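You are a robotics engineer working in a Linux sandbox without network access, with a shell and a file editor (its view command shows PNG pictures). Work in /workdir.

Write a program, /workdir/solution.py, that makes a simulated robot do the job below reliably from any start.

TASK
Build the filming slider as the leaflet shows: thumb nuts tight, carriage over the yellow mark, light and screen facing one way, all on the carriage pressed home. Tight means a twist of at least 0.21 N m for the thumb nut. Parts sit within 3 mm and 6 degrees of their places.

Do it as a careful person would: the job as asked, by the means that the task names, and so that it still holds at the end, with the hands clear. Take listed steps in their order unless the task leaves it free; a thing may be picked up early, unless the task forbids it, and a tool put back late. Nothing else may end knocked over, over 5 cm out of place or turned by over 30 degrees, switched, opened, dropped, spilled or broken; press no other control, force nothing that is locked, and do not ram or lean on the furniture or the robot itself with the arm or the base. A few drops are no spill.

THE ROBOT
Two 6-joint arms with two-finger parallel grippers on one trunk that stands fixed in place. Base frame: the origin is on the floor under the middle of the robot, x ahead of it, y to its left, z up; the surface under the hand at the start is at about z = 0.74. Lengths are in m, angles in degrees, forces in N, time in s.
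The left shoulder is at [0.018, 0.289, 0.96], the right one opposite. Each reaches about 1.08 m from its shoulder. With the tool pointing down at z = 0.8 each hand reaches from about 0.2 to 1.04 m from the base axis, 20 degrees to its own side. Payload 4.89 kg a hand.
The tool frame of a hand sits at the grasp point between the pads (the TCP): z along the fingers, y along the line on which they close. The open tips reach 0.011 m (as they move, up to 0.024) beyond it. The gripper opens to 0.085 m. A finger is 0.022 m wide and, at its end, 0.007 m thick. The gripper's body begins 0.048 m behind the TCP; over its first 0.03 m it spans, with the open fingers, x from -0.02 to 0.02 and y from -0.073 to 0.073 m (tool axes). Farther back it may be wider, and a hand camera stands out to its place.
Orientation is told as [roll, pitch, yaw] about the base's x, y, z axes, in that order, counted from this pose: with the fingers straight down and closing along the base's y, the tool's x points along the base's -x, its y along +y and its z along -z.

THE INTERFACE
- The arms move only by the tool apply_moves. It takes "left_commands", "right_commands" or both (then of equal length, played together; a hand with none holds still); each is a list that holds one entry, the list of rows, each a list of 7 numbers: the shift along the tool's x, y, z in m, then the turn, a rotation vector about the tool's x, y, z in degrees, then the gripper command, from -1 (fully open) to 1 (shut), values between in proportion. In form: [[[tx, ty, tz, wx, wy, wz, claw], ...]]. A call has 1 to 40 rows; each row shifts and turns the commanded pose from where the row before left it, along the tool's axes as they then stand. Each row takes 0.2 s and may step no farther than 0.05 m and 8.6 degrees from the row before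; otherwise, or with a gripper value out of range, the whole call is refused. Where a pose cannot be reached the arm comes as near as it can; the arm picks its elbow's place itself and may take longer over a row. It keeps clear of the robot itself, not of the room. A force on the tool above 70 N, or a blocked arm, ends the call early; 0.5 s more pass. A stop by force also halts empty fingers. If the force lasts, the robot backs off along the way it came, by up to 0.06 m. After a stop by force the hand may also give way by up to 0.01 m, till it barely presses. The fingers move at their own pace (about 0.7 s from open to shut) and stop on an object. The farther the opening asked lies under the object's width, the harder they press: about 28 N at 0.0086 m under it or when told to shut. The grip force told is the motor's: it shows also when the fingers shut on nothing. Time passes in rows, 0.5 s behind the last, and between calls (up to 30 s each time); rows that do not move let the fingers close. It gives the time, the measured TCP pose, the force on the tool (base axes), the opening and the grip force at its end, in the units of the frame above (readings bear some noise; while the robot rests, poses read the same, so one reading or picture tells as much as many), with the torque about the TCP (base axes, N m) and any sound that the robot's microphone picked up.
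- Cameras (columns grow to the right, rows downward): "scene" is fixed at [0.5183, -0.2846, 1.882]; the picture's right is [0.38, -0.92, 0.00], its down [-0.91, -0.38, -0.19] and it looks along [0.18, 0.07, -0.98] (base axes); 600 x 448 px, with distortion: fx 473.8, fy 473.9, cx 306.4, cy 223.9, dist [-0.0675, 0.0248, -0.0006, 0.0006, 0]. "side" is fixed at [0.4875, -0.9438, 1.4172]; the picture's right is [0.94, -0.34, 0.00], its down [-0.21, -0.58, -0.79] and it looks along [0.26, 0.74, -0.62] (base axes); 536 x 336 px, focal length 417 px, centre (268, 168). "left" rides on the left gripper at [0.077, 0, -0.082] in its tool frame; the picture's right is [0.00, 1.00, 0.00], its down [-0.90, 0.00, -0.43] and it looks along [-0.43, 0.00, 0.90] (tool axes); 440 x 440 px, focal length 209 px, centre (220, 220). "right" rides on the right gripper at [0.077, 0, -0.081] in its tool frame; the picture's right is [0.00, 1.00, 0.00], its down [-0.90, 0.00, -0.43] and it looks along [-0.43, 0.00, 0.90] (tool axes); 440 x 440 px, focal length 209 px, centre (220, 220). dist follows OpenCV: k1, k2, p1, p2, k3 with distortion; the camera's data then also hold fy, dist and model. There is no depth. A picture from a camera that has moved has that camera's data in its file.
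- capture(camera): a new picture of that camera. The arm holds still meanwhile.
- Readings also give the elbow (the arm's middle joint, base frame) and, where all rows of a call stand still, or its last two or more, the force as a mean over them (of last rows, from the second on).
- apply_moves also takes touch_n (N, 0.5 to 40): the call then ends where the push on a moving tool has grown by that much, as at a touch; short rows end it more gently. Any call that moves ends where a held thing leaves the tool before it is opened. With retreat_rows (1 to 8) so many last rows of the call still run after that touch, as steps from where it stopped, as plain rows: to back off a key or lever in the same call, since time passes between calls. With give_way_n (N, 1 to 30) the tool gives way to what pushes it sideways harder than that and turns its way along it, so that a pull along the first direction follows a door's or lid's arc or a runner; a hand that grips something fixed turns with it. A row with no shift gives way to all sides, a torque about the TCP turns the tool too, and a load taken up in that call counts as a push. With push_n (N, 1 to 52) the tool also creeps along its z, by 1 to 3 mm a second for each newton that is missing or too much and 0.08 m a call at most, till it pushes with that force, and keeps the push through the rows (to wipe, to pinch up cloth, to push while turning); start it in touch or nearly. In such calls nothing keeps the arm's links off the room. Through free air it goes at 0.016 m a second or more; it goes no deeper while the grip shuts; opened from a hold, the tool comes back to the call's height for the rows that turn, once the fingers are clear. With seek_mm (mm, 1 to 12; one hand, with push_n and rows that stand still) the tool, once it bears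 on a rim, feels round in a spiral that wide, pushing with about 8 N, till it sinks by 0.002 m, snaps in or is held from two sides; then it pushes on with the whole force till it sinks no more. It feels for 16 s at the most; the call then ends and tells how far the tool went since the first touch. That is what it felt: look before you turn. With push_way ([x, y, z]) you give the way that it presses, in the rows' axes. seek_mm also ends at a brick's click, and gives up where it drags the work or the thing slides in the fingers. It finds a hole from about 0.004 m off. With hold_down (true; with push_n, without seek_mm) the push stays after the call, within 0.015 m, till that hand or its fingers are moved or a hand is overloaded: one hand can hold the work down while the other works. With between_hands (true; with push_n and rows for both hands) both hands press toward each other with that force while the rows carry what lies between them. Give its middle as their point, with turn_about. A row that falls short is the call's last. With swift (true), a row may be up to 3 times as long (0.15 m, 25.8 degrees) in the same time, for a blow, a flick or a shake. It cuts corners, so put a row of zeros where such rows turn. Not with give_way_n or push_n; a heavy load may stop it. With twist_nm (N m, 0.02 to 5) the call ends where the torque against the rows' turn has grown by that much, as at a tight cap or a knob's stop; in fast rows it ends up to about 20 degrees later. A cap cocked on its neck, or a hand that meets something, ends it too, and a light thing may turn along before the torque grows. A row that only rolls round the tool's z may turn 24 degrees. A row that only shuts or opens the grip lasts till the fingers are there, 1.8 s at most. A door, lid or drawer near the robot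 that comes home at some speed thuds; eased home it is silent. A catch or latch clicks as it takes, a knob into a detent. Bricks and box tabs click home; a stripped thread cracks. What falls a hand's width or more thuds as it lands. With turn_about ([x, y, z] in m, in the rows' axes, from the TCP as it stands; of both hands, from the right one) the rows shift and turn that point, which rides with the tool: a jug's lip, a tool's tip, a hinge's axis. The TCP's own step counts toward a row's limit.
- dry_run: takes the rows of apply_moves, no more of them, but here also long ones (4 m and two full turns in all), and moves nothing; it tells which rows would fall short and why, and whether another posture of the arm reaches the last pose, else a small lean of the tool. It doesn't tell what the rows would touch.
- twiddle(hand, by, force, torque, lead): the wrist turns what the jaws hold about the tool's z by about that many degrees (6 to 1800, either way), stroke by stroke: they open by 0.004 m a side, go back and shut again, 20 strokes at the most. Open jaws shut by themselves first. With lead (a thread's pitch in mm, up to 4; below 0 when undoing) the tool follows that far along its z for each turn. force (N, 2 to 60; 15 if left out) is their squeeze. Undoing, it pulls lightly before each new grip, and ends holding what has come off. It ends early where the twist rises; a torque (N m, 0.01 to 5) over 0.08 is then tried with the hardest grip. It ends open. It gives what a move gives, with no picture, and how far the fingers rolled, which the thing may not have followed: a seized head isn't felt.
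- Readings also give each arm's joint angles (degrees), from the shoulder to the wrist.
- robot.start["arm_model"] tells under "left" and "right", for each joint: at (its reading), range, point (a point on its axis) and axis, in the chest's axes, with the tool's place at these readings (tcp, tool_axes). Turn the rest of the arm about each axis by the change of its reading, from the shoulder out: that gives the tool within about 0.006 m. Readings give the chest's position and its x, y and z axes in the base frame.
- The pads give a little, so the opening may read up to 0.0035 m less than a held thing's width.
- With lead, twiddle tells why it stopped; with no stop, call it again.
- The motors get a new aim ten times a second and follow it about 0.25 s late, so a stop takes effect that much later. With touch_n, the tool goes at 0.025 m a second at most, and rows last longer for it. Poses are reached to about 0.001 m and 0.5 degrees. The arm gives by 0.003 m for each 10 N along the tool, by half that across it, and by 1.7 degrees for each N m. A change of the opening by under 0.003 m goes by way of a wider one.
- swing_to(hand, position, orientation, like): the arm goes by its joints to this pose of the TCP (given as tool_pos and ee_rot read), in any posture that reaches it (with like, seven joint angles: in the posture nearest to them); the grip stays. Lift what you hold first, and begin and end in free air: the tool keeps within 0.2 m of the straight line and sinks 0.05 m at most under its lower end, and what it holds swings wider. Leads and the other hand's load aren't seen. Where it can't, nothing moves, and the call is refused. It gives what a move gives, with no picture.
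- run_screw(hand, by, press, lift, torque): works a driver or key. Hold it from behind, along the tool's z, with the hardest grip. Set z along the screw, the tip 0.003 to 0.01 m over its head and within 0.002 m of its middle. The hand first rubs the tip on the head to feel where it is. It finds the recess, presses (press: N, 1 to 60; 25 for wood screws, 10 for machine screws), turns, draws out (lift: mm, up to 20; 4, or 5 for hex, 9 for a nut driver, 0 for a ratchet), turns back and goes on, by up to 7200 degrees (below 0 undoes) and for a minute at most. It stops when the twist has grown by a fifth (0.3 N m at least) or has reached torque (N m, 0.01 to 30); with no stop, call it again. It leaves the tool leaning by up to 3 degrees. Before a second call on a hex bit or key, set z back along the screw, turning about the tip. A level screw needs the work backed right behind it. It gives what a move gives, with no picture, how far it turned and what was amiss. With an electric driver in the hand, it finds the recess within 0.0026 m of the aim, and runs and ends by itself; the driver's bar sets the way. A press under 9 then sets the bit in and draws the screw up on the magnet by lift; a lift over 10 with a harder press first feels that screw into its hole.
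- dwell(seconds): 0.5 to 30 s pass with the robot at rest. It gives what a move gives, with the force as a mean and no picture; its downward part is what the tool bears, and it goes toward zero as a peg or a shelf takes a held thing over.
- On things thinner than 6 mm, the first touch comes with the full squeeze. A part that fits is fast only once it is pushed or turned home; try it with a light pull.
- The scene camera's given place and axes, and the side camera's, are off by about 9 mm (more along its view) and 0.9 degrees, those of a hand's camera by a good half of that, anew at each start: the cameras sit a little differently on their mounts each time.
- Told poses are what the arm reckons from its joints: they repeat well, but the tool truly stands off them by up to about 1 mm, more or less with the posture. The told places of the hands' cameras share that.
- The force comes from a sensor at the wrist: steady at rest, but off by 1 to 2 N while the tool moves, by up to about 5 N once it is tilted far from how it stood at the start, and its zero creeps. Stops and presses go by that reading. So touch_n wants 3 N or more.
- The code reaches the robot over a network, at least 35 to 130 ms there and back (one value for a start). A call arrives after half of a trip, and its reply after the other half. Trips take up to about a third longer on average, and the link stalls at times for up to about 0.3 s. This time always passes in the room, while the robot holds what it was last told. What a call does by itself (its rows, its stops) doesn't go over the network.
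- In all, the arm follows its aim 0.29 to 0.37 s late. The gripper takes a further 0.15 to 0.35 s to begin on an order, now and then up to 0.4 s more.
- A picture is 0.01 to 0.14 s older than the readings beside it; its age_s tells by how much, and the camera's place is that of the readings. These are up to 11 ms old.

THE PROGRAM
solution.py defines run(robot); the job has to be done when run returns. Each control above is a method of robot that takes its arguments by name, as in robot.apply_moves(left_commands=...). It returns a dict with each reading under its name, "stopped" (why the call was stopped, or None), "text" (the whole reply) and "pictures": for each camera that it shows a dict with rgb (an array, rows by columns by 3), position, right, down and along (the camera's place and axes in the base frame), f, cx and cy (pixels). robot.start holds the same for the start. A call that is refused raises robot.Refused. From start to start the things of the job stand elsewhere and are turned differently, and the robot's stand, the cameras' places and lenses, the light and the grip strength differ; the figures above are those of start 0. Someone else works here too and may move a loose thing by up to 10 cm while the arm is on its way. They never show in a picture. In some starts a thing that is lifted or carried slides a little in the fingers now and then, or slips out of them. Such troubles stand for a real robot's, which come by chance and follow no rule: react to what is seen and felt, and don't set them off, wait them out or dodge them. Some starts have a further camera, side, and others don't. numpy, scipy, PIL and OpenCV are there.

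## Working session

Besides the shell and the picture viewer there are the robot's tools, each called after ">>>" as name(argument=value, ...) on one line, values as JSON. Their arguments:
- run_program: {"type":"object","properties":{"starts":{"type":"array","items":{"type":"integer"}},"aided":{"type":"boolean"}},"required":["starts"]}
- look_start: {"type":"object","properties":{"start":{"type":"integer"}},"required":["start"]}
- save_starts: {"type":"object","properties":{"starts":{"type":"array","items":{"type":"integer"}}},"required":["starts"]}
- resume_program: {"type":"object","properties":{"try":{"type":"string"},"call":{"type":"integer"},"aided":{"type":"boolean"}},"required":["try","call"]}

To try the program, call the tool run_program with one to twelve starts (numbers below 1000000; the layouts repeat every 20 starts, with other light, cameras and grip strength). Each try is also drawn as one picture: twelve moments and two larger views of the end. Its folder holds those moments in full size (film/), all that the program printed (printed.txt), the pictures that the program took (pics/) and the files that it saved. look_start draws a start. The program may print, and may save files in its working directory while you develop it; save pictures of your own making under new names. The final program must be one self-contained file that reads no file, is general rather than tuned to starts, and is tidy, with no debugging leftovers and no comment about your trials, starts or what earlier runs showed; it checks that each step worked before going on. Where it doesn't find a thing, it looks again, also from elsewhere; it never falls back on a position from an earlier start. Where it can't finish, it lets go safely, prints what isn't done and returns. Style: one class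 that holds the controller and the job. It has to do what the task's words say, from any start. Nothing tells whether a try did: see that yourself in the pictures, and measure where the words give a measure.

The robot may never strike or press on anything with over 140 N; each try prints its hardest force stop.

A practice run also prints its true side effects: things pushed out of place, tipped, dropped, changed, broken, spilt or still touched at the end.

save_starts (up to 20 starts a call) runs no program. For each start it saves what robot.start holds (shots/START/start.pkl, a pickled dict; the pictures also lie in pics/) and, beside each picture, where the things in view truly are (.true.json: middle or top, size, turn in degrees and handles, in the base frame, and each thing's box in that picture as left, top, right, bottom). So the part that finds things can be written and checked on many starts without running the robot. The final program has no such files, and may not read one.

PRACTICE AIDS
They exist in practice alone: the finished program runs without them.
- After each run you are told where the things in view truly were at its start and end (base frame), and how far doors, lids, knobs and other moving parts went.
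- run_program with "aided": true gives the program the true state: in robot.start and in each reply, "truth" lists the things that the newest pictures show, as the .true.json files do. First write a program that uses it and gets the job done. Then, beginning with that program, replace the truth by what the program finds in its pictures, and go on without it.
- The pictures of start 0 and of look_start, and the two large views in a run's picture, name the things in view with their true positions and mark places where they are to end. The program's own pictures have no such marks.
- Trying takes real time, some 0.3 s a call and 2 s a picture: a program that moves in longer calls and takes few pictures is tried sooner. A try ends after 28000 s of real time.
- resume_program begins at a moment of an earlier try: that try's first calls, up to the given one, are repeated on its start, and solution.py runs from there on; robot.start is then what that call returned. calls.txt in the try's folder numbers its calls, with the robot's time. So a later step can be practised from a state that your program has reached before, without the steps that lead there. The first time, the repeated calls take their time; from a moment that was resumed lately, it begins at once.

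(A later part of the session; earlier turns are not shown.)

```bash
cd /workdir && cat src/b_kinds.py && cat src/c_vision.py
```

```text
# ------------------------------------------------------------------------------------ the kit

def kind(colour, period, grips=(), spare=(), **geometry):
    """A kind of thing.  Its origin is the middle of its underside and x runs along the slider.

    period is the turn after which it looks the same (0 if it is round).  The grips serve to fit it,
    the spare ones to move it on the table and to turn it over.
    """
    return Record(colour=colour, period=period, grips=grips, spare=spare, shape=make_shape(**geometry))


def pinch(yaw, width, tip, aside=0, lean=0):
    """A grip from above: the tool's yaw and lean against the thing; in millimetres the width there,
    the height of the fingertips and their offset toward the camera."""
    return Record(yaw=yaw, width=width * MM, tip=tip * MM, aside=aside * MM, lean=lean)


def across(axis, width, z, x=0, y=0):
    """A grip from any side that closes along one of the thing's axes on a point; in millimetres."""
    turn = {"x": (0, 0, 90), "y": (0, 0, 0), "z": (90, 0, 0)}[axis]
    return Record(frame=twist(np.r_[MM * np.array([x, y, z]), DEG * np.array(turn)]), width=width * MM)


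SIDES = (-1, 1)
KINDS = {
    "bed": kind("plain", 180,
                boxes=[box(356, 109.4, 3.5, 12.2)] + [box(2.6, 90, 12.2, 14.8, x=137.3 * s) for s in SIDES]
                + [box(6, 12, 12.2, 34, x=174.3 * s, y=28 * t) for s in SIDES for t in SIDES],
                rods=[rod(5.3, 12.2, 60.3, x=155 * s) for s in SIDES],
                lines=[((4 * s, -54, 12.3), (4 * s, 54, 12.3)) for s in SIDES]),
    "saddle": kind("blue", 180, [pinch(90, 30, 6)],
                   [across("x", 30, 9), across("z", 20, 10), across("x", 30, 6, y=33)],
                   boxes=[box(30, 90.4, 0, 12), box(30, 40, 12, 19.8)]
                   + [box(30, 8.4, 12, 19.4, y=41 * s) for s in SIDES],
                   holes=[rod(7.4, 0, 19.8)]),
    "rail": kind("plain", 180, [pinch(0, 15, 2.5)], [across("y", 15, 7.5), across("y", 15, 7.5, x=60)],
                 rods=[rod(14.4, -169, 169, y=7.5, axis=0)]),
    "clamp": kind("red", 180, [pinch(90, 30, 2.5)],
                  [across("x", 30, 6), across("z", 12, 6), across("x", 30, 7, y=33)],
                  boxes=[box(30, 90, 4, 12.2), box(30, 39, 0, 4)] + [box(30, 8.2, 0, 4, y=40.9 * s) for s in SIDES],
                  holes=[rod(7.4, 0, 12.2)]),
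    "nut": kind("plain", 0, [pinch(0, 27.5, 5)], [across("y", 27.5, 10.5)],
                rods=[rod(14, 0, 4.5), rod(27.5, 4.5, 16.6)], holes=[rod(6.3, 0, z) for z in (0, 16.6)]),
    "carriage": kind("plain", 180, [pinch(0, 20, 18.7), pinch(90, 32, 18.7)],
                     [across("y", 20, 23), across("x", 32, 23), across("y", 40, 3), across("z", 29, 14.4)],
                     boxes=[box(95.4, 91.4, 8.6, 17.5), box(31.8, 20, 17.5, 28.8), box(95.4, 40, 0, 8.6)]
                     + [box(95.4, 9, 0, 8.6, y=41.2 * s) for s in SIDES]),
    "riser": kind("red", 180, [pinch(0, 36, 6), pinch(90, 50, 6)],
                  [across("y", 36, 12), across("x", 50, 10), across("z", 35, 17.5)],
                  boxes=[box(49.7, 36, 0, 23.5), box(31.8, 19.8, 23.5, 35)]),
    "cradle": kind("plain", 180, [pinch(0, 36, 3, 9, -8)],
                   [across("y", 36, 7), across("x", 13, 64, x=81.25), across("y", 24, 60, x=81.25)],
                   boxes=[box(49.6, 35.6, 0, 13), box(175.5, 23.6, 13, 19)]
                   + [box(13, 23.6, 19, 92, x=81.25 * s) for s in SIDES]
                   + [box(8.25, 7.3, 19, 46.5, x=70.625 * s, y=8.15 * t) for s in SIDES for t in SIDES],
                   rods=[rod(7.6, 92, 101.5, x=81 * s) for s in SIDES]),
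    "phone": kind("plain", 360, [pinch(0, 8, 48)],
                  [across("y", 8, 35.2), across("z", 70.4, 35.2)] + [across("y", 8, z) for z in (12, 58)]
                  + [across("z", 70.4, 35.2, x=x) for x in (-30, 30, -58, 58)],
                  boxes=[box(146, 7.8, 0, 70.4)]),
    "bar": kind("blue", 360, [pinch(0, 24, 2)],
                [across("y", 24, 5.5), across("x", 18, 16.5, x=-35), across("z", 11, 5.5)]
                + [across("y", 24, 5.5, x=70 * s) for s in SIDES],
                boxes=[box(179.8, 23.9, 0, 11), box(18, 10.3, 11, 22.2, x=-35)], rods=[rod(8.6, 11, 23, x=35)],
                holes=[rod(9, 0, 11, x=81 * s) for s in SIDES]),
    "light": kind("plain", 360, [pinch(0, 22, 28), pinch(90, 56, 28)],
                  [across("y", 22, 33), across("x", 56, 30), across("y", 26, 7)],
                  boxes=[box(31.5, 26, 0, 13), box(55.4, 21.4, 13, 52)]),
    "microphone": kind("plain", 0, [pinch(0, 18, 31)], [across("y", 28, 14), across("y", 18, 42)],
                       rods=[rod(27.8, 0, 25.2), rod(17.9, 25.2, 55)]),
    "windscreen": kind("orange", 0, [pinch(0, 34, 14)], [across("y", 34, 20)],
                       rods=[rod(33.8, 0, 40), rod(26, 43.5, 44)], holes=[rod(18, 0, 0)]),
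    "rack": kind(None, 180, boxes=[box(200, 14, 0, 4)] + [box(20, 68, 0, 12, x=107 * s) for s in SIDES]),
    "stand": kind(None, 180, boxes=[box(85, 21, 0, 19.2, y=14.6 * s) for s in SIDES]),
    "tower": kind(None, 180, boxes=[box(180, 28, 50, 170 + 25 * k) for k in range(3)]),
    "leaflet": kind("paper", 360, boxes=[box(426, 307, -4, 0, y=153.5)]),
    "prop": kind(None, 360, boxes=[box(426, 180 - 25 * k, 0, 44 * k, y=90 + 12.5 * k) for k in range(1, 7)]),
}
LEAFLET_SLOPE = twist([0, 0, 0, 60 * DEG, 0, 0])
PALE_SIDE = {"phone": 1, "light": -1}
HOLDERS = {"rail": "rack", "phone": "stand"}
HOLDER_HEIGHT = 0.004
FACES = np.array([(0, 0, 0), (0, 90, 0), (0, -90, 0), (90, 0, 0), (-90, 0, 0), (180, 0, 0)])


def fingertip(opening):
    """How far the fingertips reach beyond the TCP at an opening."""
    return 0.024 - 0.06 + np.sqrt(0.06 ** 2 - (opening / 2 - 0.005) ** 2)


@lru_cache(maxsize=None)
def gripper_shape(opening_mm):
    """The fingers and the palm in the tool's frame."""
    half, tip = opening_mm / 2, fingertip(opening_mm * MM) / MM
    boxes = [box(44, 76, -92, -64), box(36, 40, -64, -45)]
    for near, far, width, low, high in ((half, half + 7.5, 22, tip - 38, tip),
                                        (half + 7.5, half + 14, 15, tip - 38, tip - 6),
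                                        (half, half + 18, 28, tip - 50, tip - 36),
                                        (half + 18, half + 30, 28, tip - 56, tip - 41),
                                        (0.7 * half + 2, 0.65 * half + 46, 39, -60, tip - 50),
                                        (0.3 * half + 4, 0.27 * half + 62, 39, -92, -60)):
        boxes += [box(width, far - near, low, high, y=s * (near + far) / 2) for s in SIDES]
    return make_shape(boxes)


HAND_BODY = make_shape([box(32, 26, -113, -81, x=82), box(26, 32, -118, -81, x=-41), box(36, 12, -122, -102, x=50)],
                       [rod(76, -200, -92)])
FINGER_LINES = (((11, 49.2, 7), (11, 49.2, -22)), ((11, 44.1, 7), (11, 44.1, -22)), ((11, 44, 7.6), (11, 48.5, 7.6)),
                ((7, 42.3, 10), (-7, 42.3, 10)), ((-11, 42.6, 6), (-11, 42.6, -20)),
                ((11, 44.6, -26.5), (11, 48.8, -26.5)))
FINGER_EDGES = make_shape(lines=[np.array(line) * (1, s, 1) for line in FINGER_LINES for s in SIDES])
CAMERA_AT = np.array([0.0769, 0, -0.0815])
SIGHT = np.array([-0.37, 0, 0.93])
FULL_OPENING = 0.085
GAP = 0.011


def with_turns(name, T, width, key, cost):
    """A grasp, and those that differ from it only by a turn after which the thing looks the same."""
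    return [Record(pose=pose(yaw=turn) @ T @ pose(z=-fingertip(width)), width=width, key=key, cost=cost)
            for turn in range(0, 360, KINDS[name].period or 20)]


@lru_cache(maxsize=None)
def fitting_grasps(name):
    """Ways to hold a part so that it can be put on: the tool's pose in its frame, the width there and a cost."""
    flips = (0, 180) if KINDS[name].period == 360 else (0,)
    leans = (0,) if name == "nut" else (0, -12, 12, -22, 22, -32, 32)
    grasps = []
    for (rank, grip), flip, lean in product(enumerate(KINDS[name].grips), flips, leans):
        height = grip.tip + 0.011 * abs(np.sin((grip.lean + lean) * DEG))
        tips = pose(yaw=grip.yaw + flip) @ hand_pose([-grip.aside, 0, height], 0, grip.lean + lean)
        grasps += with_turns(name, tips, grip.width, (rank, flip, lean), 1.5 * rank)
    return grasps


@lru_cache(maxsize=None)
def spare_grasps(name):
    """Ways to hold a part from all sides; the more of the pads lies on it, the less they cost."""
    shape, grasps = KINDS[name].shape, []
    pad = MM * np.mgrid[-10:11:2, 0:1, -17:0:2].reshape(3, -1).T
    for (rank, grip), flip, lean, depth in product(enumerate(KINDS[name].spare), (0, 180), np.arange(0, 360, 7.5),
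                                                   (-7, -3.5, -1.5, 3, 9)):
        tips = grip.frame @ hand_pose([0, 0, 0], flip, lean) @ pose(z=depth * MM)
        cover = min(inside(shape, carry(tips, pad + (0, s * (grip.width / 2 - MM), 0))).mean() for s in SIDES)
        T, width = tips @ pose(z=-fingertip(grip.width)), round(grip.width / MM)
        bodies = ((gripper_shape(width + 4), 0.0008), (gripper_shape(width + 12), 0.0008), (HAND_BODY, 0.012))
        if cover > 0.08 and not any(touching(body, T, shape, np.eye(4), margin) for body, margin in bodies):
            grasps += with_turns(name, tips, grip.width, (rank, flip, lean, depth), 1.5 * rank + 1.5 / cover)
    return grasps


def level_grasps(thing):
    """Ways to take a thing that leans on something: from above, with the fingers closing level on its outline."""
    points = carry(thing.pose, np.vstack([thing.shape.points, thing.shape.probes]))
    middle, flattest = carry(thing.pose, thing.shape.middle), thing.pose[:3, np.abs(thing.pose[2, :3]).argmin()]
    grasps = []
    for turn, along, depth in product(range(0, 360, 90), (0, -0.4, 0.4, -0.7, 0.7), range(0, 24, 2)):
        tips = hand_pose(middle, np.arctan2(flattest[1], flattest[0]) / DEG + turn)
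        tips = tips @ pose(along * thing.shape.radius, 0, depth * MM)
        x, y, z = carry(inv(tips), points).T
        between = y[(np.abs(x) < 0.011) & (z < 0)]
        if len(between) and 0.7 * np.ptp(y) < np.ptp(between) < FULL_OPENING - GAP:
            width = np.ptp(between)
            T = inv(thing.pose) @ tips @ pose(y=between.min() + width / 2, z=-fingertip(width))
            grasps.append(Record(pose=T, width=width, key=(turn, along, depth), cost=12 * abs(along) - depth))
    return grasps


# ----------------------------------------------------------------------------------- pictures

def ramp(value, zero, one):
    return np.clip((value - zero) / (one - zero), 0, 1)


def project(view, points):
    """Pixels and depths of points in the base frame."""
    q = carry(inv(view.camera), points)
    depth = np.maximum(q[..., 2:], 0.005)
    return view.centre + view.f * q[..., :2] / depth, q[..., 2]


def on_plane(view, pixels, height):
    """Where the rays through pixels meet a level plane."""
    pixels = np.asarray(pixels, float)
    ray = np.concatenate([(pixels - view.centre) / view.f, np.ones_like(pixels[..., :1])], -1) @ view.camera[:3, :3].T
    return view.camera[:3, 3] + ray * (height - view.camera[2, 3]) / np.minimum(ray[..., 2:], -1e-3)


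def silhouette(view, shape, T, size=None, origin=(0, 0)):
    """The mask of a shape in a view, or in a window of it."""
    mask = np.zeros(view.rgb.shape[:2] if size is None else size, np.uint8)
    for hull in shape.hulls:
        pixels, depth = project(view, carry(T, hull))
        if depth.min() > 0.005:
            corners = cv2.convexHull(np.round((pixels - origin) * 8).astype(np.int32))
            cv2.fillConvexPoly(mask, corners, 255, cv2.LINE_8, 3)
    return mask > 0


def grow(mask, pixels):
    return cv2.dilate(mask.astype(np.uint8), cv2.getStructuringElement(cv2.MORPH_ELLIPSE, (2 * pixels + 1,) * 2)) > 0


def edge_channels(rgb):
    """Brightness and two colour differences, in which edges are sought."""
    level = 60 * (rgb.astype(np.float32) / 90) ** 1.5
    red, green, blue = cv2.split(level)
    return cv2.merge([(red + green + blue) / 3, 0.7 * (red - blue), 0.7 * (green - (red + blue) / 2)])


def tints(rgb):
    """Red against green, green against blue and the brightness, all as logarithms."""
    red, green, blue = cv2.split(np.log(cv2.GaussianBlur(rgb.astype(np.float32), (0, 0), 0.6) + 8))
    return np.dstack([red - green, green - blue, green])


def table_tint(tint, mask):
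    """The tint of the table: the commonest warm colour among the masked pixels."""
    pixels = tint[mask][::3]
    warm = pixels[(pixels[:, 1] > 0.12) & (pixels[:, 1] < 0.55) & (np.abs(pixels[:, 0] - 0.15) < 0.3)]
    if len(warm) < 300:
        return None
    middle = np.median(warm, 0)
    for spread in (0.08, 0.05, 0.03):
        near = warm[norm((warm - middle) * (1, 1, 0.15), axis=1) < spread]
        middle = near.mean(0) if len(near) else middle
    return middle


def colour_maps(tint):
    """How surely each pixel has each colour, from its tint against the table's."""
    red, yellow, bright = np.moveaxis(tint, 2, 0)
    blue = ramp(red, -0.25, -0.5) * ramp(yellow, -0.2, -0.4)
    grey = ramp(red + yellow, -0.08, -0.26)
    dark = ramp(bright, -0.5, -0.9) * ramp(red, 0.12, 0.04)
    return {"blue": blue,
            "red": ramp(red, 0.25, 0.65) * ramp(yellow, 0.45, 0.25),
            "orange": ramp(red, 0.12, 0.28) * ramp(yellow, 0.25, 0.5),
            "yellow": ramp(red, 0.25, 0.15) * ramp(yellow, 0.15, 0.4),
            "plain": np.maximum(grey, dark) * (1 - blue),
            "pale": ramp(bright, -0.6, -0.3),
            "paper": ramp(red + yellow, -0.1, -0.22) * ramp(bright, 0.0, 0.2) * (1 - blue)}


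def visible_edges(view, thing, things):
    """The thing's edge points that the view shows: in the base frame, as pixels, and their normals."""
    eye = view.camera[:3, 3]
    local_eye = carry(inv(thing.pose), eye)
    points, tangents = edges_from(thing.shape, local_eye)
    seen = ~hides(thing.shape, points, local_eye)
    points, tangents = carry(thing.pose, points[seen]), tangents[seen] @ thing.pose[:3, :3].T
    pixels, depth = project(view, points)
    along = project(view, points + 1e-4 * tangents)[0] - pixels
    length = norm(along, axis=1)
    seen = ((depth > 0.02) & (pixels > 4).all(1) & (pixels < np.array(view.rgb.shape[1::-1]) - 5).all(1)
            & (length * depth > 0.25e-4 * view.f))
    blockers = [] if thing.shape is FINGER_EDGES else [(view.gripper, view.tool, 0.0008)]
    blockers += [(other.shape, other.pose, -0.0002) for other in things if other is not thing]
    for shape, T, margin in blockers:
        ray, middle = points[seen] - eye, carry(T, shape.middle) - eye
        if (norm(np.cross(ray, middle), axis=1) < shape.radius * norm(ray, axis=1)).any():
            seen[seen] = ~hides(shape, carry(inv(T), points[seen]), carry(inv(T), eye), margin)
    along = along[seen] / length[seen, None]
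    return points[seen], pixels[seen], np.c_[-along[:, 1], along[:, 0]]


def nearest_edges(view, pixels, normals, reach):
    """How far along each normal the picture has an edge, and how surely."""
< truncated lines 272-357 >
...camera = view.told @ mounts[view.hand]


def edge_match(view, thing, things):
    """The share of the thing's visible edge points that lie on an edge of the picture, and their count."""
    points, pixels, normals = visible_edges(view, thing, things)
    if len(points) < 4:
        return 0.0, len(points)
    offset, sure = nearest_edges(view, pixels, normals, 2)
    return float(np.mean(ramp(sure, 0, 0.5) * ramp(np.abs(offset), 1.3, 0.6))), len(points)


def agreement(views, thing, things):
    """The share of the thing's edge points in all the views that lie on an edge."""
    shares, counts = np.transpose([edge_match(view, thing, things) for view in views])
    return shares @ counts / (counts.sum() + 5)


def best_fit(views, thing, things, kicks, shift, turn, frame=None, reaches=(5, 4, 3, 2, 2)):
    """Fits a thing from its pose and from poses kicked along the frame's axes; gives the best fit's agreement."""
    frame = pose(*carry(thing.pose, thing.shape.middle), yaw_of(thing.pose)) if frame is None else frame
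    start, best = thing.pose, (-1.0, thing.pose)
    for kick in [np.zeros(6), *kicks]:
        thing.pose = frame @ twist(kick) @ inv(frame) @ start
        fit(views, [thing], things, shift, turn, frame, reaches)
        score = agreement(views, thing, things)
        if score > best[0] + 0.01:
            best = (score, thing.pose)
        if score > 0.9:
            break
    thing.pose = best[1]
    return best[0]


def traced(view, thing, things):
    """A shape that consists of the thing's edges just where the view shows them."""
    points, pixels, normals = visible_edges(view, thing, things)
    offset, sure = nearest_edges(view, pixels, normals, 3)
    across = view.camera[:3, :2]
    points = points + (normals * (offset * project(view, points)[1] / view.f)[:, None]) @ across.T
    shape = Record(**{**vars(thing.shape), "boxes": [], "rods": []})
    shape.points = carry(inv(thing.pose), points[sure > 0.5])
    shape.tangents = (normals[sure > 0.5, ::-1] * (1, -1)) @ across.T @ thing.pose[:3, :3]
    return shape


def colour_of(view, thing):
    if thing.name == "bed":
        return np.maximum(view.colours["plain"], view.colours["yellow"])
    return view.colours[thing.colour]


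def colour_match(view, thing, things=()):
    """How well the thing's colour fills its silhouette and ends there, and the share of it in view."""
    mask = silhouette(view, thing.shape, thing.pose)
    pixels = project(view, carry(thing.pose, thing.shape.corners))[0]
    if mask.sum() < 20:
        return 0.0, 0.0
    usable, taken = view.open.copy(), np.zeros_like(mask)
    for other in things:
        if other is not thing and norm(other.pose[:3, 3] - thing.pose[:3, 3]) < 0.4:
            covered = grow(silhouette(view, other.shape, other.pose), 1)
            taken |= covered
            probes = carry(inv(other.pose) @ thing.pose, thing.shape.probes)
            if hides(other.shape, probes, carry(inv(other.pose), view.camera[:3, 3]), -0.0015).mean() > 0.12:
                usable &= ~covered
    framed = np.prod(np.ptp(np.clip(pixels, 0, mask.shape[::-1]), axis=0) / np.ptp(pixels, axis=0))
    inner, outer = mask & usable, grow(mask, 2 + int(0.1 * mask.sum() ** 0.5)) & ~mask & usable
    if inner.sum() < 20 or outer.sum() < 10:
        return 0.0, 0.0
    colour = colour_of(view, thing)
    contrast = colour[inner].mean() - (colour * (1 - 0.55 * taken))[outer].mean()
    return float(contrast), float(framed * inner.sum() / mask.sum())


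def best_match(view, thing, colour, seed, yaws, slack, rest):
    """The best pose near a seed point among some yaws, found by sliding the silhouette over a colour map."""
    best = (-1.0, None)
    for yaw in yaws:
        T = pose(yaw=yaw) @ rest
        T = shifted(T, *(seed[:2] - carry(T, thing.shape.middle)[:2]))
        pixels, depth = project(view, carry(T, thing.shape.corners))
        if depth.min() < 0.02 or np.ptp(pixels, axis=0).max() > 900:
            continue
        origin = np.floor(pixels.min(0)).astype(int) - 8
        size = np.ceil(pixels.max(0)).astype(int) + 8 - origin
        mask = silhouette(view, thing.shape, T, tuple(size[::-1]), origin)
        ring = grow(mask, min(2 + int(0.1 * mask.sum() ** 0.5), 7)) & ~mask
        template = (mask / mask.sum() - ring / ring.sum()).astype(np.float32)
        window = cv2.warpAffine(colour, np.float32([[1, 0, slack - origin[0]], [0, 1, slack - origin[1]]]),
                                tuple(int(n) for n in size + 2 * slack), flags=cv2.INTER_NEAREST)
        _, score, _, at = cv2.minMaxLoc(cv2.matchTemplate(window, template, cv2.TM_CCORR))
        if score > best[0]:
            middle = carry(T, thing.shape.middle)
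            moved = on_plane(view, project(view, middle)[0] + at - slack, middle[2])
            best = (score, shifted(T, *(moved - middle)))
    return best


def candidates(view, thing, rest, ignore=()):
    """Poses at which the view may show the thing, lying as rest tells; ignore lists known things."""
    usable = view.open.copy()
    for other in ignore:
        usable &= ~grow(silhouette(view, other.shape, other.pose), 2)
    colour = colour_of(view, thing)
    signed = ((colour - 0.5) * usable).astype(np.float32)
    height = carry(rest, thing.shape.middle)[2]
    extent = np.sort(thing.shape.high - thing.shape.low)
    blobs = cv2.morphologyEx(((colour > 0.5) & usable).astype(np.uint8), cv2.MORPH_CLOSE, np.ones((3, 3), np.uint8))
    _, _, stats, centres = cv2.connectedComponentsWithStats(blobs)
    period = thing.period if tilt_of(rest) < 1 else 360
    turn = np.clip(0.3 / thing.shape.radius, 3, 15)
    found = []
    for (_, _, width, tall, area), centre in zip(stats[1:], centres[1:]):
        seed = on_plane(view, centre, height)
        scale = view.f / max(project(view, seed)[1], 0.01)
        if scale < 250 or not 0.2 * extent[2] * extent[0] < area / scale ** 2 < 3 * extent[2] * extent[1] + 0.04:
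            continue
        slack = int(max(6, (max(width, tall) - 0.6 * extent[2] * scale) / 2))
        score, T = best_match(view, thing, signed, seed, np.arange(0, period or 1, 2 * turn), slack, rest)
        if score > 0.25:
            first = yaw_of(T @ inv(rest))
            yaws = first + turn * np.array([-1, -0.5, 0, 0.5, 1]) if period else [0]
            score, T = best_match(view, thing, signed, carry(T, thing.shape.middle), yaws, 6, rest)
            if score > 0.4:
                found.append((score, T))
    return found


def stray_edges(view, things):
    """For each of 8 directions, how far each pixel is from an edge that the known things do not account for."""
    smooth = cv2.GaussianBlur(view.channels, (0, 0), 0.7)
    dx, dy = (cv2.Sobel(smooth, cv2.CV_16S, *order, scale=4) for order in ((1, 0), (0, 1)))
    known = np.zeros(view.open.shape, np.uint8)
    for thing in things:
        _, pixels, normals = visible_edges(view, thing, things)
        along = 4 * normals[:, ::-1] * (-1, 1)
        cv2.polylines(known, np.int32(np.round(np.stack([pixels - along, pixels + along], 1))), False, 1, 3)
        if thing.name == "leaflet":
            known |= silhouette(view, thing.shape, thing.pose)
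    edges = (cv2.Canny(dx, dy, 40, 70, L2gradient=True) > 0) & view.open & (known == 0)
    dx, dy = np.float32(dx), np.float32(dy)
    direction = np.arctan2(-2 * (dx * dy).sum(2), (dy ** 2 - dx ** 2).sum(2)) / 2 / DEG
    return np.array([cv2.distanceTransform(np.uint8(~edges | (np.abs(wrap(direction - 22.5 * k, 180)) > 20)),
                                           cv2.DIST_L2, 3) for k in range(8)])


@lru_cache(maxsize=None)
def aspects(name):
    """A kind's edge points and their tangents as seen from many sides, and points inside it; from its middle."""
    shape, chance = KINDS[name].shape, np.random.default_rng(0)
    sides = chance.normal(size=(400, 3))
    sides /= norm(sides, axis=1)[:, None]
    edges = []
    for side in sides:
        points, tangents = edges_from(shape, shape.middle + 0.3 * side)
        seen = np.flatnonzero(~hides(shape, points, shape.middle + 0.3 * side) & (np.abs(tangents @ side) < 0.95))
        seen = seen[np.linspace(0, len(seen) - 1, 48).astype(int)]
        edges.append(np.r_[points[seen], points[seen] + MM * tangents[seen]] - shape.middle)
    within = chance.uniform(shape.low, shape.high, (400, 3))
    return sides, np.array(edges), within[inside(shape, within, -MM)][:24] - shape.middle


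def likeness(views, thing, turns, middles, blur):
    """For many poses at once, how well the thing's edges and colour meet those that are left over in the views."""
    sides, edges, within = aspects(thing.name)
    total = weight = 0
    for view in views:
        nearest = ((view.camera[:3, 3] - middles)[:, None] @ turns @ sides.T)[:, 0].argmax(1)
        local = np.concatenate([edges[nearest], np.broadcast_to(within, (len(turns), *within.shape))], 1)
        pixels = project(view, local @ turns.transpose(0, 2, 1) + middles[:, None])[0]
        along = pixels[:, 48:96] - pixels[:, :48]
        direction = np.round(np.arctan2(along[..., 1], along[..., 0]) / (22.5 * DEG)).astype(int) % 8
        column, row = np.moveaxis(np.round(np.clip(pixels, 0, len(view.open) - 1)).astype(int), 2, 0)
        seen = view.open[row, column] & (np.minimum(row, column) > 0) & (np.maximum(row, column) < len(view.open) - 1)
        near = seen[:, :48] / (1 + (view.stray[direction, row[:, :48], column[:, :48]] / blur) ** 2)
        colour = (colour_of(view, thing)[row, column] * seen)[:, 96:].sum(1) / (seen[:, 96:].sum(1) + 1)
        total, weight = total + near.mean(1) * (0.15 + colour), weight + seen[:, :48].mean(1)
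    return total / (weight + 1)


def ground(things, table):
    """A function that gives the height of the table, or of the low things on it, under points."""
    def cells(points):
        return np.clip((points[..., :2] + (0, 1)) / 0.002, 0, 999).astype(np.int32)

    level = np.full((1000, 1000), table)
    hulls = [carry(thing.pose, hull) for thing in things if thing.name not in ("leaflet", "prop")
             for hull in thing.shape.hulls]
    for hull in sorted(hulls, key=lambda hull: hull[:, 2].max()):
        if hull[:, 2].min() < table + 0.06:
            cv2.fillConvexPoly(level, cv2.convexHull(cells(hull)), hull[:, 2].max())
    return lambda points: level[tuple(np.moveaxis(cells(points), -1, 0)[::-1])]


def fallen_poses(views, thing, things, table, spot):
    """Poses in which the thing may have come to rest near a spot, by a random search that keeps the likeliest."""
    chance, under = np.random.default_rng(), ground(things, table)
    probes = thing.shape.probes[chance.integers(len(thing.shape.probes), size=60)] - thing.shape.middle
    for view in views:
        view.stray = stray_edges(view, things)

    def likeliest(turns, middles, blur, count):
        points = probes @ turns.as_matrix().transpose(0, 2, 1) + middles[:, None]
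        middles[:, 2] += (under(points) - points[..., 2]).max(1)
        order = np.argsort(-likeness(views, thing, turns.as_matrix(), middles, blur))[:count]
        return turns[order], middles[order]

    poses = []
    for face in FACES.repeat(3, 0):
        count = 12000
        tilts = chance.normal(0, 0.25, (count, 3)) * (1, 1, 0) * (chance.random((count, 1)) < 0.5)
        turns = (Rotation.from_rotvec(np.outer(chance.uniform(0, 2 * np.pi, count), (0, 0, 1)))
                 * Rotation.from_rotvec(tilts) * Rotation.from_rotvec(face * DEG))
        turns, middles = likeliest(turns, spot + chance.normal(0, 0.05, (count, 3)), 6, 60)
        for blur in (5, 5, 4, 4, 3, 3, 2, 2):
            parents = np.arange(1500) % len(middles)
            step = chance.normal(0, blur * MM, (1500, 6)) * chance.random((1500, 1))
            turns, middles = likeliest(Rotation.from_rotvec(step[:, 3:] * 1.5 / thing.shape.radius) * turns[parents],
                                       middles[parents] + step[:, :3], blur, 10 * blur)
        poses.append(twist(np.r_[middles[0], turns[0].as_rotvec()]) @ pose(*-thing.shape.middle))
    return poses


def new_thing(name, T=None):
    k = KINDS[name]
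    return Record(name=name, shape=k.shape, colour=k.colour, period=k.period, pose=T, support=None, place=None,
                  tight=False)


def sits_at(thing, goal):
    """Whether a thing is within 2.5 mm and 5 degrees of a pose, or of one that looks the same."""
    error = inv(goal) @ thing.pose
    turn = abs(wrap(yaw_of(error), thing.period)) if thing.period else 0
    return norm(error[:3, 3]) < 0.0025 and max(tilt_of(error), turn) < 5


def leaflet_pose(views, bed):
    """Where the leaflet leans behind the bed: its border is paper, and what lies round it is not."""
    border = np.vstack([np.linspace((-200, 0), (200, 0), 15)] + [np.linspace((213 * s, 10), (213 * s, 130), 7)
                                                                  for s in SIDES])
    inward = np.array([(0, 7)] * 15 + [(-7 * s, 0) for s in SIDES for _ in range(7)])
    points = carry(LEAFLET_SLOPE, MM * np.c_[np.vstack([border + inward, border - inward]), np.zeros(2 * len(border))])
    shifts = MM * np.mgrid[-240:241:8, 100:361:7, 0:1].reshape(3, -1).T
    best = (-np.inf, None)
    for yaw in range(-20, 21, 2):
        score = 0
        for view in views:
            paper = np.where(view.open, view.colours["paper"], np.nan).astype(np.float32)
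            pixels = project(view, carry(bed.pose, carry(pose(yaw=yaw), points) + shifts[:, None]))[0]
            seen = cv2.remap(paper, pixels.astype(np.float32), None, cv2.INTER_NEAREST, borderValue=np.nan)
            score = score + np.nansum(seen[:, :len(border)] - seen[:, len(border):], 1)
        best = max(best, (score.max(), bed.pose @ pose(*shifts[score.argmax()], yaw)), key=itemgetter(0))
    return best


def facing(views, thing, things):
    """Above 0 if the views show the thing's pale face where its pose has it, below 0 if on the other side."""
    low, high = thing.shape.boxes[-1]
    vote = 0.0
    for view in views:
        eye = view.camera[:3, 3]
        side = np.sign(carry(inv(thing.pose), eye)[1])
        points = carry(thing.pose, [[x * high[0], side * high[1], low[2] + z * (high[2] - low[2])]
                                    for x in np.linspace(-0.5, 0.5, 5) for z in (0.45, 0.6, 0.75)])
        sight = eye - points.mean(0)
        square = abs(sight @ thing.pose[:3, 1]) / norm(sight)
        pixels = np.round(project(view, points)[0]).astype(int)
        seen = (pixels >= 0).all(1) & (pixels < view.open.shape[::-1]).all(1)
        for other in things:
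            if other is not thing:
                seen &= ~hides(other.shape, carry(inv(other.pose), points), carry(inv(other.pose), eye))
        column, row = pixels[seen].T
        pale = (2 * view.colours["pale"][row, column] - 1) * view.open[row, column]
        vote += ramp(square, 0.2, 0.5) * side * PALE_SIDE[thing.name] * pale.sum() / len(points)
    return vote
```

```bash
cd /workdir && sed -n 100,192p src/c_vision.py; cat src/d_class.py
```

```text
def nearest_edges(view, pixels, normals, reach):
    """How far along each normal the picture has an edge, and how surely."""
    steps = np.arange(-reach - 1, reach + 1.01, 0.5)
    profile = 0
    for aside in (-1, 0, 1):
        at = (pixels + aside * normals[:, ::-1] * (-1, 1))[:, None] + steps[:, None] * normals[:, None]
        profile = profile + cv2.remap(view.channels, at.astype(np.float32), None, cv2.INTER_CUBIC,
                                      borderMode=cv2.BORDER_REPLICATE) / 3
    slope, steps = norm(profile[:, 2:] - profile[:, :-2], axis=2), steps[1:-1]
    peak = (slope[:, 1:-1] >= slope[:, 2:]) & (slope[:, 1:-1] > slope[:, :-2])
    merit = peak * np.minimum(slope[:, 1:-1], 25) * np.exp(-0.5 * (steps[1:-1] / (0.6 * reach)) ** 2)
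    best, rows = merit.argmax(1) + 1, np.arange(len(pixels))
    before, top, after = slope[rows, best - 1], slope[rows, best], slope[rows, best + 1]
    offset = steps[best] + 0.5 * np.clip(0.5 * (before - after) / np.minimum(before - 2 * top + after, -1e-6), -1, 1)
    return offset, ramp(top, 2, 12) * (merit.max(1) > 0)


def edge_terms(view, thing, things, reach):
    """For each visible edge point: its place, pixels gained per metre moved, pixels to go, and its weight."""
    points, pixels, normals = visible_edges(view, thing, things)
    offset, sure = nearest_edges(view, pixels, normals, reach) if len(points) else np.zeros((2, 0))
    q = carry(inv(view.camera), points)
    pull = view.f / q[:, 2:] * np.c_[normals, -(normals * q[:, :2]).sum(1) / q[:, 2]]
    weight = sure / (1 + (offset / (0.3 * reach)) ** 2) ** 2 / 1.2 ** 2
    return points, pull @ view.camera[:3, :3].T, offset, weight


def leverage(frame, points, pull):
    """Pixels gained by each shift and turn along a frame's axes."""
    local = pull @ frame[:3, :3]
    return np.c_[local, np.cross(carry(inv(frame), points), local)]


def best_step(terms, sigma, total):
    """The weighted least-squares step for (jacobian, offset, weight) terms, held back by the expected errors."""
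    jacobian, offset, weight = (np.concatenate(column) for column in zip(*terms))
    jacobian = jacobian * sigma
    normal = jacobian.T @ (jacobian * weight[:, None]) + np.eye(len(sigma))
    return sigma * np.linalg.solve(normal, jacobian.T @ (weight * offset) - total / sigma)


def fit(views, things, others, shift, turn, frame=None, reaches=(5, 4, 3, 2, 2)):
    """Moves things as one till their edges lie on those of the views; the others may hide them.

    shift and turn are the expected errors, in millimetres and degrees, along the frame's axes.
    """
    frame = pose(*things[0].pose[:3, 3]) if frame is None else frame
    sigma = np.maximum(np.r_[np.broadcast_to(shift, 3) * MM, np.broadcast_to(turn, 3) * DEG], 1e-8)
    total = np.zeros(6)
    for reach in reaches:
        terms = [edge_terms(view, thing, others, reach) for view in views for thing in things]
        step = best_step([(leverage(frame, *term[:2]), *term[2:]) for term in terms], sigma, total)
        total += step
        motion = frame @ twist(step) @ inv(frame)
        frame = motion @ frame
        for thing in things:
            thing.pose = motion @ thing.pose


def rough_mount(views):
    """A camera's shift from its told place, judged by the fingertips, which stand still in its pictures."""
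    view = views[0]
    picture = cv2.GaussianBlur(np.median([each.channels[..., 0] for each in views], 0), (0, 0), 1.2)
    strength = np.sqrt(np.hypot(*np.gradient(picture)))
    shifts = MM * np.mgrid[-16:17, -16:17, -26:27:2].reshape(3, -1).T
    q = carry(inv(view.told) @ view.tool, FINGER_EDGES.points) - shifts[:, None]
    pixels = np.clip(np.round(view.centre + view.f * q[..., :2] / q[..., 2:]), 0, min(picture.shape) - 1).astype(int)
    return pose(*shifts[strength[pixels[..., 1], pixels[..., 0]].sum(1).argmax()])


def fit_mounts(views, bed, mounts, reaches):
    """Fits the cameras' places on the hands and the bed's pose to the edges of the bed and the open fingers."""
    sigma = np.r_[np.tile([0.005] * 3 + [0.7 * DEG] * 3, 2), 0.008, 0.008, 0.002, 1e-8, 1e-8, 2 * DEG]
    for reach in reaches:
        terms = []
        for view in views:
            for thing in (bed, Record(shape=FINGER_EDGES, pose=view.tool)):
                points, pull, offset, weight = edge_terms(view, thing, [], reach)
                jacobian = np.zeros((len(points), 3, 6))
                jacobian[:, HANDS.index(view.hand)] = -leverage(view.camera, points, pull)
                jacobian[:, 2] = leverage(bed.pose, points, pull) * (thing is bed)
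                terms.append((jacobian.reshape(-1, 18), offset, weight))
        steps = [twist(step) for step in best_step(terms, sigma, np.zeros(18)).reshape(3, 6)]
        bed.pose = bed.pose @ steps[2]
        for hand, step in zip(HANDS, steps):
            mounts[hand] = mounts[hand] @ step
        for view in views:
            view.camera = view.told @ mounts[view.hand]


def edge_match(view, thing, things):
    """The share of the thing's visible edge points that lie on an edge of the picture, and their count."""


# ------------------------------------------------------------------------------------ the job

SIDE = {"left": 1, "right": -1}
KIT = ("rail", "rail", "cradle", "phone", "carriage", "bar", "saddle", "saddle", "clamp", "clamp", "riser",
       "windscreen", "light", "microphone", "nut", "nut")
# The leaflet's steps: the part, what it goes on, where on that, and how far it slides on; in millimetres.
STEPS = (("saddle", "bed", (155, 0, 12.2), 48), ("saddle", "bed", (-155, 0, 12.2), 48),
         ("rail", "bed", (0, 28, 24.2), 10), ("rail", "bed", (0, -28, 24.2), 10),
         ("clamp", "bed", (-155, 0, 35), 25.3), ("clamp", "bed", (155, 0, 35), 25.3),
         ("nut", "bed", (-155, 0, 47), 13.3), ("nut", "bed", (155, 0, 47), 13.3),
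         ("carriage", "bed", (0, 0, 30.6), 8.6), ("riser", "carriage", (0, 0, 17.9), 11.2),
         ("cradle", "riser", (0, 0, 24.1), 11.4), ("phone", "cradle", (0, 0, 19), 82.5),
         ("bar", "cradle", (0, 0, 92), 9.5), ("light", "bar", (-35, 0, 11), 11.2),
         ("microphone", "bar", (35, 0, 11), 12), ("windscreen", "microphone", (0, 0, 26), 29))
LATCHING = ("riser", "cradle", "bar", "light", "microphone", "windscreen")
# How far above its place a part that does not latch may come to bear, and still count as home.
SLACK = {"nut": 0.009, "phone": 0.012}
# Where to try next, beside its place, when a part catches.
NUDGES = 0.9 * MM * np.array([(0, 0), (0, 0), (0, 1), (0, -1), (1, 0), (-1, 0), (1, 1), (-1, -1), (-1, 1), (1, -1)])
# The twist asked for in each round on a nut: the later, lesser one is within the reach of a weak grip.
NUT_TORQUES = 3 * (0.3,) + 5 * (0.26,)
ATTEMPTS = 6
TROUBLES = (RuntimeError, ValueError, LookupError, cv2.error)
WORK_DEPTH = 0.38  # how far behind the bed's middle parts are sought


class SliderBuilder:
    """Drives the two arms and builds the slider."""

    def __init__(self, robot):
        self.robot = robot
        self.state = dict(robot.start)
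        self.sounds = []
        self.trim = {hand: np.zeros(3) for hand in HANDS}
        self.arms = {hand: self.measure_arm(robot.start, hand) for hand in HANDS}
        self.claw = {hand: -1.0 for hand in HANDS}
        self.mounts = {hand: np.eye(4) for hand in HANDS}
        self.tint = {hand: None for hand in HANDS}
        self.held = {hand: None for hand in HANDS}
        self.missed = {hand: [] for hand in HANDS}
        self.table = 0.74
        self.area = None
        self.mishaps = 0
        self.things = []
        self.lost = [new_thing(name) for name in KIT]
        self.bed = new_thing("bed")
        self.built = [self.bed]

    # ---- readings and plain moves

    def act(self, control, **arguments):
        """Uses one of the robot's controls and keeps its readings."""
        reply = getattr(self.robot, control)(**arguments)
        self.state.update(reply)
        self.sounds += str(reply.get("heard", "")).replace(",", " ").split()
        self.follow()
        return reply

    def follow(self):
        """Lets held things follow their hands, and notices when one has left the fingers."""
        for hand, held in self.held.items():
            if held:
                held.thing.pose = self.tool(hand) @ held.seat
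                if self.opening(hand) < held.width - 0.003 or "left the tool" in (self.state["stopped"] or ""):
                    self.held[hand] = None
                    self.forget(held.thing)
                    raise RuntimeError("the %s slipped out of the fingers" % held.thing.name)

    def forget(self, thing):
        """Marks a thing as one that has to be found again."""
        self.things = [other for other in self.things if other is not thing]
        self.lost.append(thing)

    def tool(self, hand):
        T = np.eye(4)
        T[:3, :3] = Rotation.from_euler("xyz", self.state[hand + "_ee_rot"], degrees=True).as_matrix() * (-1, 1, -1)
        T[:3, 3] = self.state[hand + "_tool_pos"] + self.trim[hand]
        return T

    def opening(self, hand):
        return float(np.clip(self.state[hand + "_grip_width"], 0, FULL_OPENING))

    def rows(self, hand, poses, step):
        """Rows that lead from the present pose through the given ones."""
        rows, here = [], self.tool(hand)
        for goal in poses:
            turn = untwist(inv(here) @ goal)[3:]
            shift = goal[:3, 3] - here[:3, 3]
            count = int(max(1, np.ceil(norm(shift) / step), np.ceil(norm(turn) / (8.5 * DEG))))
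            for k in range(count):
                axes = here[:3, :3] @ twist(np.r_[0, 0, 0, turn * k / count])[:3, :3]
                rows.append([*map(float, np.r_[shift @ axes, turn / DEG] / count), self.claw[hand]])
            here = goal
        return rows

    def still(self, hand, count):
        return [[0.0] * 6 + [self.claw[hand]]] * count

    def play(self, hand, rows, **options):
        """Runs rows and tells why they were stopped, if they were."""
        for first in range(0, len(rows), 40):
            if self.act("apply_moves", **{hand + "_commands": [rows[first:first + 40]]}, **options)["stopped"]:
                break
        return self.state["stopped"]

    def move(self, hand, *poses, step=0.03, rest=0, **options):
        return self.play(hand, self.rows(hand, poses, step) + self.still(hand, rest), **options)

    def set_opening(self, hand, opening):
        self.claw[hand] = float(np.clip(1 - 2 * opening / FULL_OPENING, -1, 1))

    def grip(self, hand, opening):
        """Brings the fingers to an opening, or as far as they get."""
        self.set_opening(hand, opening)
        self.play(hand, self.still(hand, 2))

    # ---- reach and room

    @staticmethod
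    def measure_arm(start, hand):
        """The shoulder's place and the links' lengths, from the arm's model."""
        model = start["arm_model"][hand]
        base, _, _, elbow, wrist, hinge, flange = np.array(model["point"])
        across = np.array(model["axis"][1])
        centre = flange + np.dot(hinge - flange, model["axis"][6]) * np.array(model["axis"][6])

        def length(link):
            return norm(link - across * (link @ across))

        return Record(shoulder=base + start["chest position"], upper=length(elbow - base), fore=length(wrist - elbow),
                      offset=abs((hinge - base) @ across), wrist=norm(centre - hinge),
                      hand=norm(centre - model["tcp"]))

    def posture(self, hand, T):
        """For a tool pose: the reach left, the last joint's angle, and points along wrist and forearm."""
        arm = self.arms[hand]
        centre = T[:3, 3] - arm.hand * T[:3, 2]
        out = centre - arm.shoulder
        heading = np.arctan2(out[1], out[0]) + SIDE[hand] * np.arcsin(min(arm.offset / norm(out[:2]), 1))
        across = np.array([-np.sin(heading), np.cos(heading), 0])
        ahead = np.cross(T[:3, 2], across)
        ahead /= norm(ahead)
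        hinge = centre - arm.wrist * ahead
        wrist = hinge + SIDE[hand] * arm.offset * across
        span = norm(wrist - arm.shoulder)
        along = (wrist - arm.shoulder) / span
        part = (span ** 2 + arm.upper ** 2 - arm.fore ** 2) / (2 * span)
        elbow = arm.shoulder + part * along + np.sqrt(max(arm.upper ** 2 - part ** 2, 0)) * np.cross(along, across)
        roll = np.arccos(np.clip(-T[:3, 0] @ ahead, -1, 1)) / DEG
        links = np.vstack([np.linspace(centre, hinge, 3), np.linspace(hinge, wrist, 3), np.linspace(wrist, elbow, 7)])
        return Record(spare=arm.upper + arm.fore - span, roll=roll, links=links, heading=heading / DEG)

    def reaches(self, hand, T, spare=0.008):
        posture = self.posture(hand, T)
        return posture.spare > spare and posture.roll < 155

    def drawn_in(self, hand, T):
        """T, brought toward the shoulder till the arm reaches it."""
        inward = (self.arms[hand].shoulder - T[:3, 3])[:2]
        for _ in range(80):
            if self.posture(hand, T).spare > 0.008:
                break
            T = shifted(T, *(0.005 * inward / norm(inward)))
        return T

    def clear(self, hand, T, opening, margin, skip=(), load=None):
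        """Whether hand, wrist and load keep the margin from all known things but those to skip."""
        links = self.posture(hand, T).links
        bodies = [(gripper_shape(2 * int(np.ceil(opening / 0.002))), T, 0), (HAND_BODY, T, 0.005)]
        if load:
            bodies.append((load.thing.shape, T @ load.seat, 0))
        if any(heights(shape, at).min() < self.table + max(margin - 0.01, -0.0002) for shape, at, _ in bodies):
            return False
        for thing in self.things + self.lost:
            if thing.pose is None or any(thing is other for other in skip) or (load and thing is load.thing):
                continue
            room = margin + (0.008 if thing.name in ("leaflet", "prop") else 0)
            if any(touching(shape, at, thing.shape, thing.pose, room + more) for shape, at, more in bodies):
                return False
            local = carry(inv(thing.pose), links)[:, None]
            if norm(local - np.clip(local, *thing.shape.bounds), axis=2).min() < 0.068 + room:
                return False
        return True

    def crossing(self, hand, start, goal):
        """Poses between two, turning the wrist the way that its joint allows."""
        ends = []
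        for T in (start, goal):
            yaw, *slant = hand_angles(T)
            heading = self.posture(hand, T).heading
            ends.append(np.r_[T[:3, 3], heading + wrap(yaw - heading), slant])
        change = ends[1] - ends[0]
        count = int(np.ceil(max(norm(change[:3]) / 0.02, norm(change[3:]) / 4.1, 0.1)))
        return [hand_pose(q[:3], *q[3:]) for q in np.linspace(*ends, count + 1)]

    def route(self, hand, goal):
        """Three clear legs to the goal: up, across and down."""
        start, load = self.tool(hand), self.held[hand]
        opening = max(self.opening(hand), FULL_OPENING * (1 - self.claw[hand]) / 2)
        lowest = max(start[2, 3], goal[2, 3])
        for margin in (0.022, 0.008):
            for height in lowest + np.arange(0, 0.32, 0.02):
                up, over = (self.drawn_in(hand, shifted(T, z=height - T[2, 3])) for T in (start, goal))
                legs = [self.crossing(hand, *ends) for ends in ((start, up), (up, over), (over, goal))]
                if all(self.clear(hand, T, opening, room, load=load)
                       for leg, room in zip((legs[1], legs[0][2:], legs[2][:-1]), (margin, 0, 0)) for T in leg):
                    return legs
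        raise RuntimeError("no clear way for the %s hand" % hand)

    def travel(self, hand, goal):
        """Takes a hand through free air to a pose, with the other one out of its way."""
        other = HANDS[hand == "left"]
        if norm(self.tool(other)[:3, 3] - self.home(other)[:3, 3]) > 0.03:
            self.fly(other, self.home(other))
        self.fly(hand, goal)

    def home(self, hand):
        return hand_pose([0.42, 0.66 * SIDE[hand], self.table + 0.3])

    def fly(self, hand, goal):
        poses = []
        for leg in self.route(hand, goal):
            if norm(untwist(inv(leg[0]) @ leg[-1])) > 0.002:
                poses += leg[2:-1:2] + [leg[-1]] * 2
        stop = self.move(hand, *poses, goal, step=0.045)
        if stop or not alike(self.tool(hand), goal, 0.01, 3):
            self.missed[hand].append(goal)
            raise RuntimeError("the %s arm did not get there: %s" % (hand, stop or "it fell short"))

    def misses(self, hand, T):
        """How often the hand has failed to get to a pose like this one."""
        return sum(alike(T, goal, 0.12, 25) for goal in self.missed[hand])

    # ---- looking

    def look(self, hand):
        """A picture from a hand's camera, with all that is needed to measure in it."""
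        picture = self.act("capture", camera=hand)["pictures"][hand]
        told = np.eye(4)
        told[:3, :3] = Rotation.from_matrix(np.array([picture[k] for k in ("right", "down", "along")]).T).as_matrix()
        told[:3, 3] = picture["position"]
        self.trim[hand] = self.trim[hand] + told[:3, 3] - carry(self.tool(hand), CAMERA_AT)
        self.follow()
        rgb = np.asarray(picture["rgb"])
        view = Record(hand=hand, told=told, camera=told @ self.mounts[hand], rgb=rgb, channels=edge_channels(rgb),
                      f=picture["f"], centre=np.array([picture["cx"], picture["cy"]]) - 0.5,
                      tool=self.tool(hand), gripper=gripper_shape(round(self.opening(hand) / MM)))
        view.open = ~grow(silhouette(view, view.gripper, view.tool), 6)
        tint = tints(rgb)
        table = table_tint(tint, view.open)
        if table is not None:
            self.tint[hand] = table
        if self.tint[hand] is None:
            raise RuntimeError("the %s camera does not show the table" % hand)
        view.colours = colour_maps(tint - self.tint[hand])
        return view

    def viewpoint(self, hand, target, distance, yaw, lean=0):
        """A pose that the hand can take to see a point from about that distance and side."""
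        for further in (0, 0.04, 0.08, 0.14):
            for turn, more in ((0, 0), (0, 12), (0, 24), (0.5, 12), (0.5, 24), (1, 24), (1, 36), (1, 48)):
                heading = self.posture(hand, hand_pose(target)).heading
                T = hand_pose([0, 0, 0], yaw + turn * wrap(heading - yaw), lean + more)
                T = shifted(T, *(target - carry(T, CAMERA_AT + (distance + further) * SIGHT)))
                if self.reaches(hand, T) and self.clear(hand, T, FULL_OPENING, 0.022) and self.misses(hand, T) < 2:
                    return T
        raise RuntimeError("the %s hand cannot look there" % hand)

    def look_at(self, hand, target, distance, yaw, lean=0):
        self.set_opening(hand, FULL_OPENING)
        self.travel(hand, self.viewpoint(hand, np.asarray(target), distance, yaw, lean))
        return self.look(hand)

    def rating(self, views, thing):
        """How well the views that show the thing's place bear it out."""
        total = weight = 0
        for view in views:
            colour, share = colour_match(view, thing, self.things)
            if share > 0.4:
                total += share * max(colour, 0) * edge_match(view, thing, self.things)[0]
                weight += share
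        return total / (weight + 0.3)

    def borne_out(self, views, thing):
        """Whether the views show the thing where it is taken to be."""
        return self.rating(views, thing) > 0.2 and agreement(views, thing, self.things) > 0.6

    def settle(self, views, thing, kick=0.0):
        """Fits a thing that lies on a level surface, also from poses that far off."""
        turn = kick / thing.shape.radius
        kicks = [s * np.array([x, y, 0, 0, 0, z]) for s in SIDES if kick
                 for x, y, z in ((kick, 0, 0), (0, kick, 0), (0, 0, turn), (0, kick / 2, turn), (0, kick / 2, -turn))]
        turns = thing.period or 10 < tilt_of(thing.pose) < 170
        return best_fit(views, thing, self.things, kicks, (5, 5, 0), (0, 0, 6 if turns else 0))

    def rests(self, thing, faces):
        """Poses in which the thing lies on the table, over the origin, after each of some turns."""
        poses = [twist(np.r_[0, 0, 0, DEG * face]) @ pose(*-thing.shape.middle) for face in faces]
        return [levelled(thing.shape, T, self.table) for T in poses]

    def recognise(self, views, thing, rests=()):
        """Looks for a thing anywhere in the views, standing or in one of the rests; puts it at its best pose
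        and gives its rating."""
        rests = [pose(z=self.table + HOLDER_HEIGHT * (thing.name in HOLDERS)), *rests]
        known, others = thing.pose, [other for other in self.things if other is not thing]
        found = [pair for view in views for rest in rests for pair in candidates(view, thing, rest, others)]
        fits, tried = [], []
        for _, T in sorted(found, key=itemgetter(0), reverse=True):
            repeated = any(alike(T, earlier, 0.003, 0.003 / thing.shape.radius / DEG) for earlier in tried)
            too_far = thing is not self.bed and (inv(self.bed.pose) @ T)[1, 3] > WORK_DEPTH
            if repeated or too_far or len(tried) > 6 + len(rests):
                continue
            tried.append(T)
            for flip in (0, 180) if thing.period == 360 else (0,):
                middle = pose(*carry(T, thing.shape.middle))
                thing.pose = middle @ pose(yaw=flip) @ inv(middle) @ T
                self.settle(views, thing)
                fits.append((self.rating(views, thing), thing.pose))
        for _, thing.pose in sorted(fits, key=itemgetter(0), reverse=True)[:3]:
            self.settle(views, thing, 0.005)
            fits.append((self.rating(views, thing), thing.pose))
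            if fits[-1][0] > 0.45:
                break
        rating, thing.pose = max([(0.0, known), *fits], key=itemgetter(0))
        return rating

    def locate(self, views, thing, guesses, last):
        """Fits a thing in any pose from each of the guesses, and puts it at the best pose.

        Of poses that look alike, the one turned least from the last known pose is taken.
        """
        def tried(T, free=True):
            thing.pose = T
            best_fit(views, thing, self.things, [], 4, 5) if free else self.settle(views, thing)
            merit = self.rating(views, thing) - 0.01 * norm(untwist(inv(last) @ thing.pose)[3:]) + 0.03 * (not free)
            if thing.name in PALE_SIDE:
                merit += 0.06 * np.clip(facing(views, thing, self.things), -1, 1)
            return merit, thing.pose

        _, T = max(map(tried, guesses), key=itemgetter(0))
        merit, T = max((tried(turned(thing.shape, T, flip)) for flip in 180 * np.eye(4, 3)), key=itemgetter(0))
        if thing.name == "rail":
            T = turned(thing.shape, T, (-np.arctan2(T[2, 1], T[2, 2]) / DEG, 0, 0))
        levels = self.table + HOLDER_HEIGHT * np.arange(1 + (thing.name in HOLDERS))
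        squared = [tried(levelled(thing.shape, T, level), free=False) for level in levels]
        leaning = [] if any(alike(T, square, 0.003, 5) for _, square in squared) else [(merit, T)]
        _, thing.pose = max(leaning + squared, key=itemgetter(0))
```

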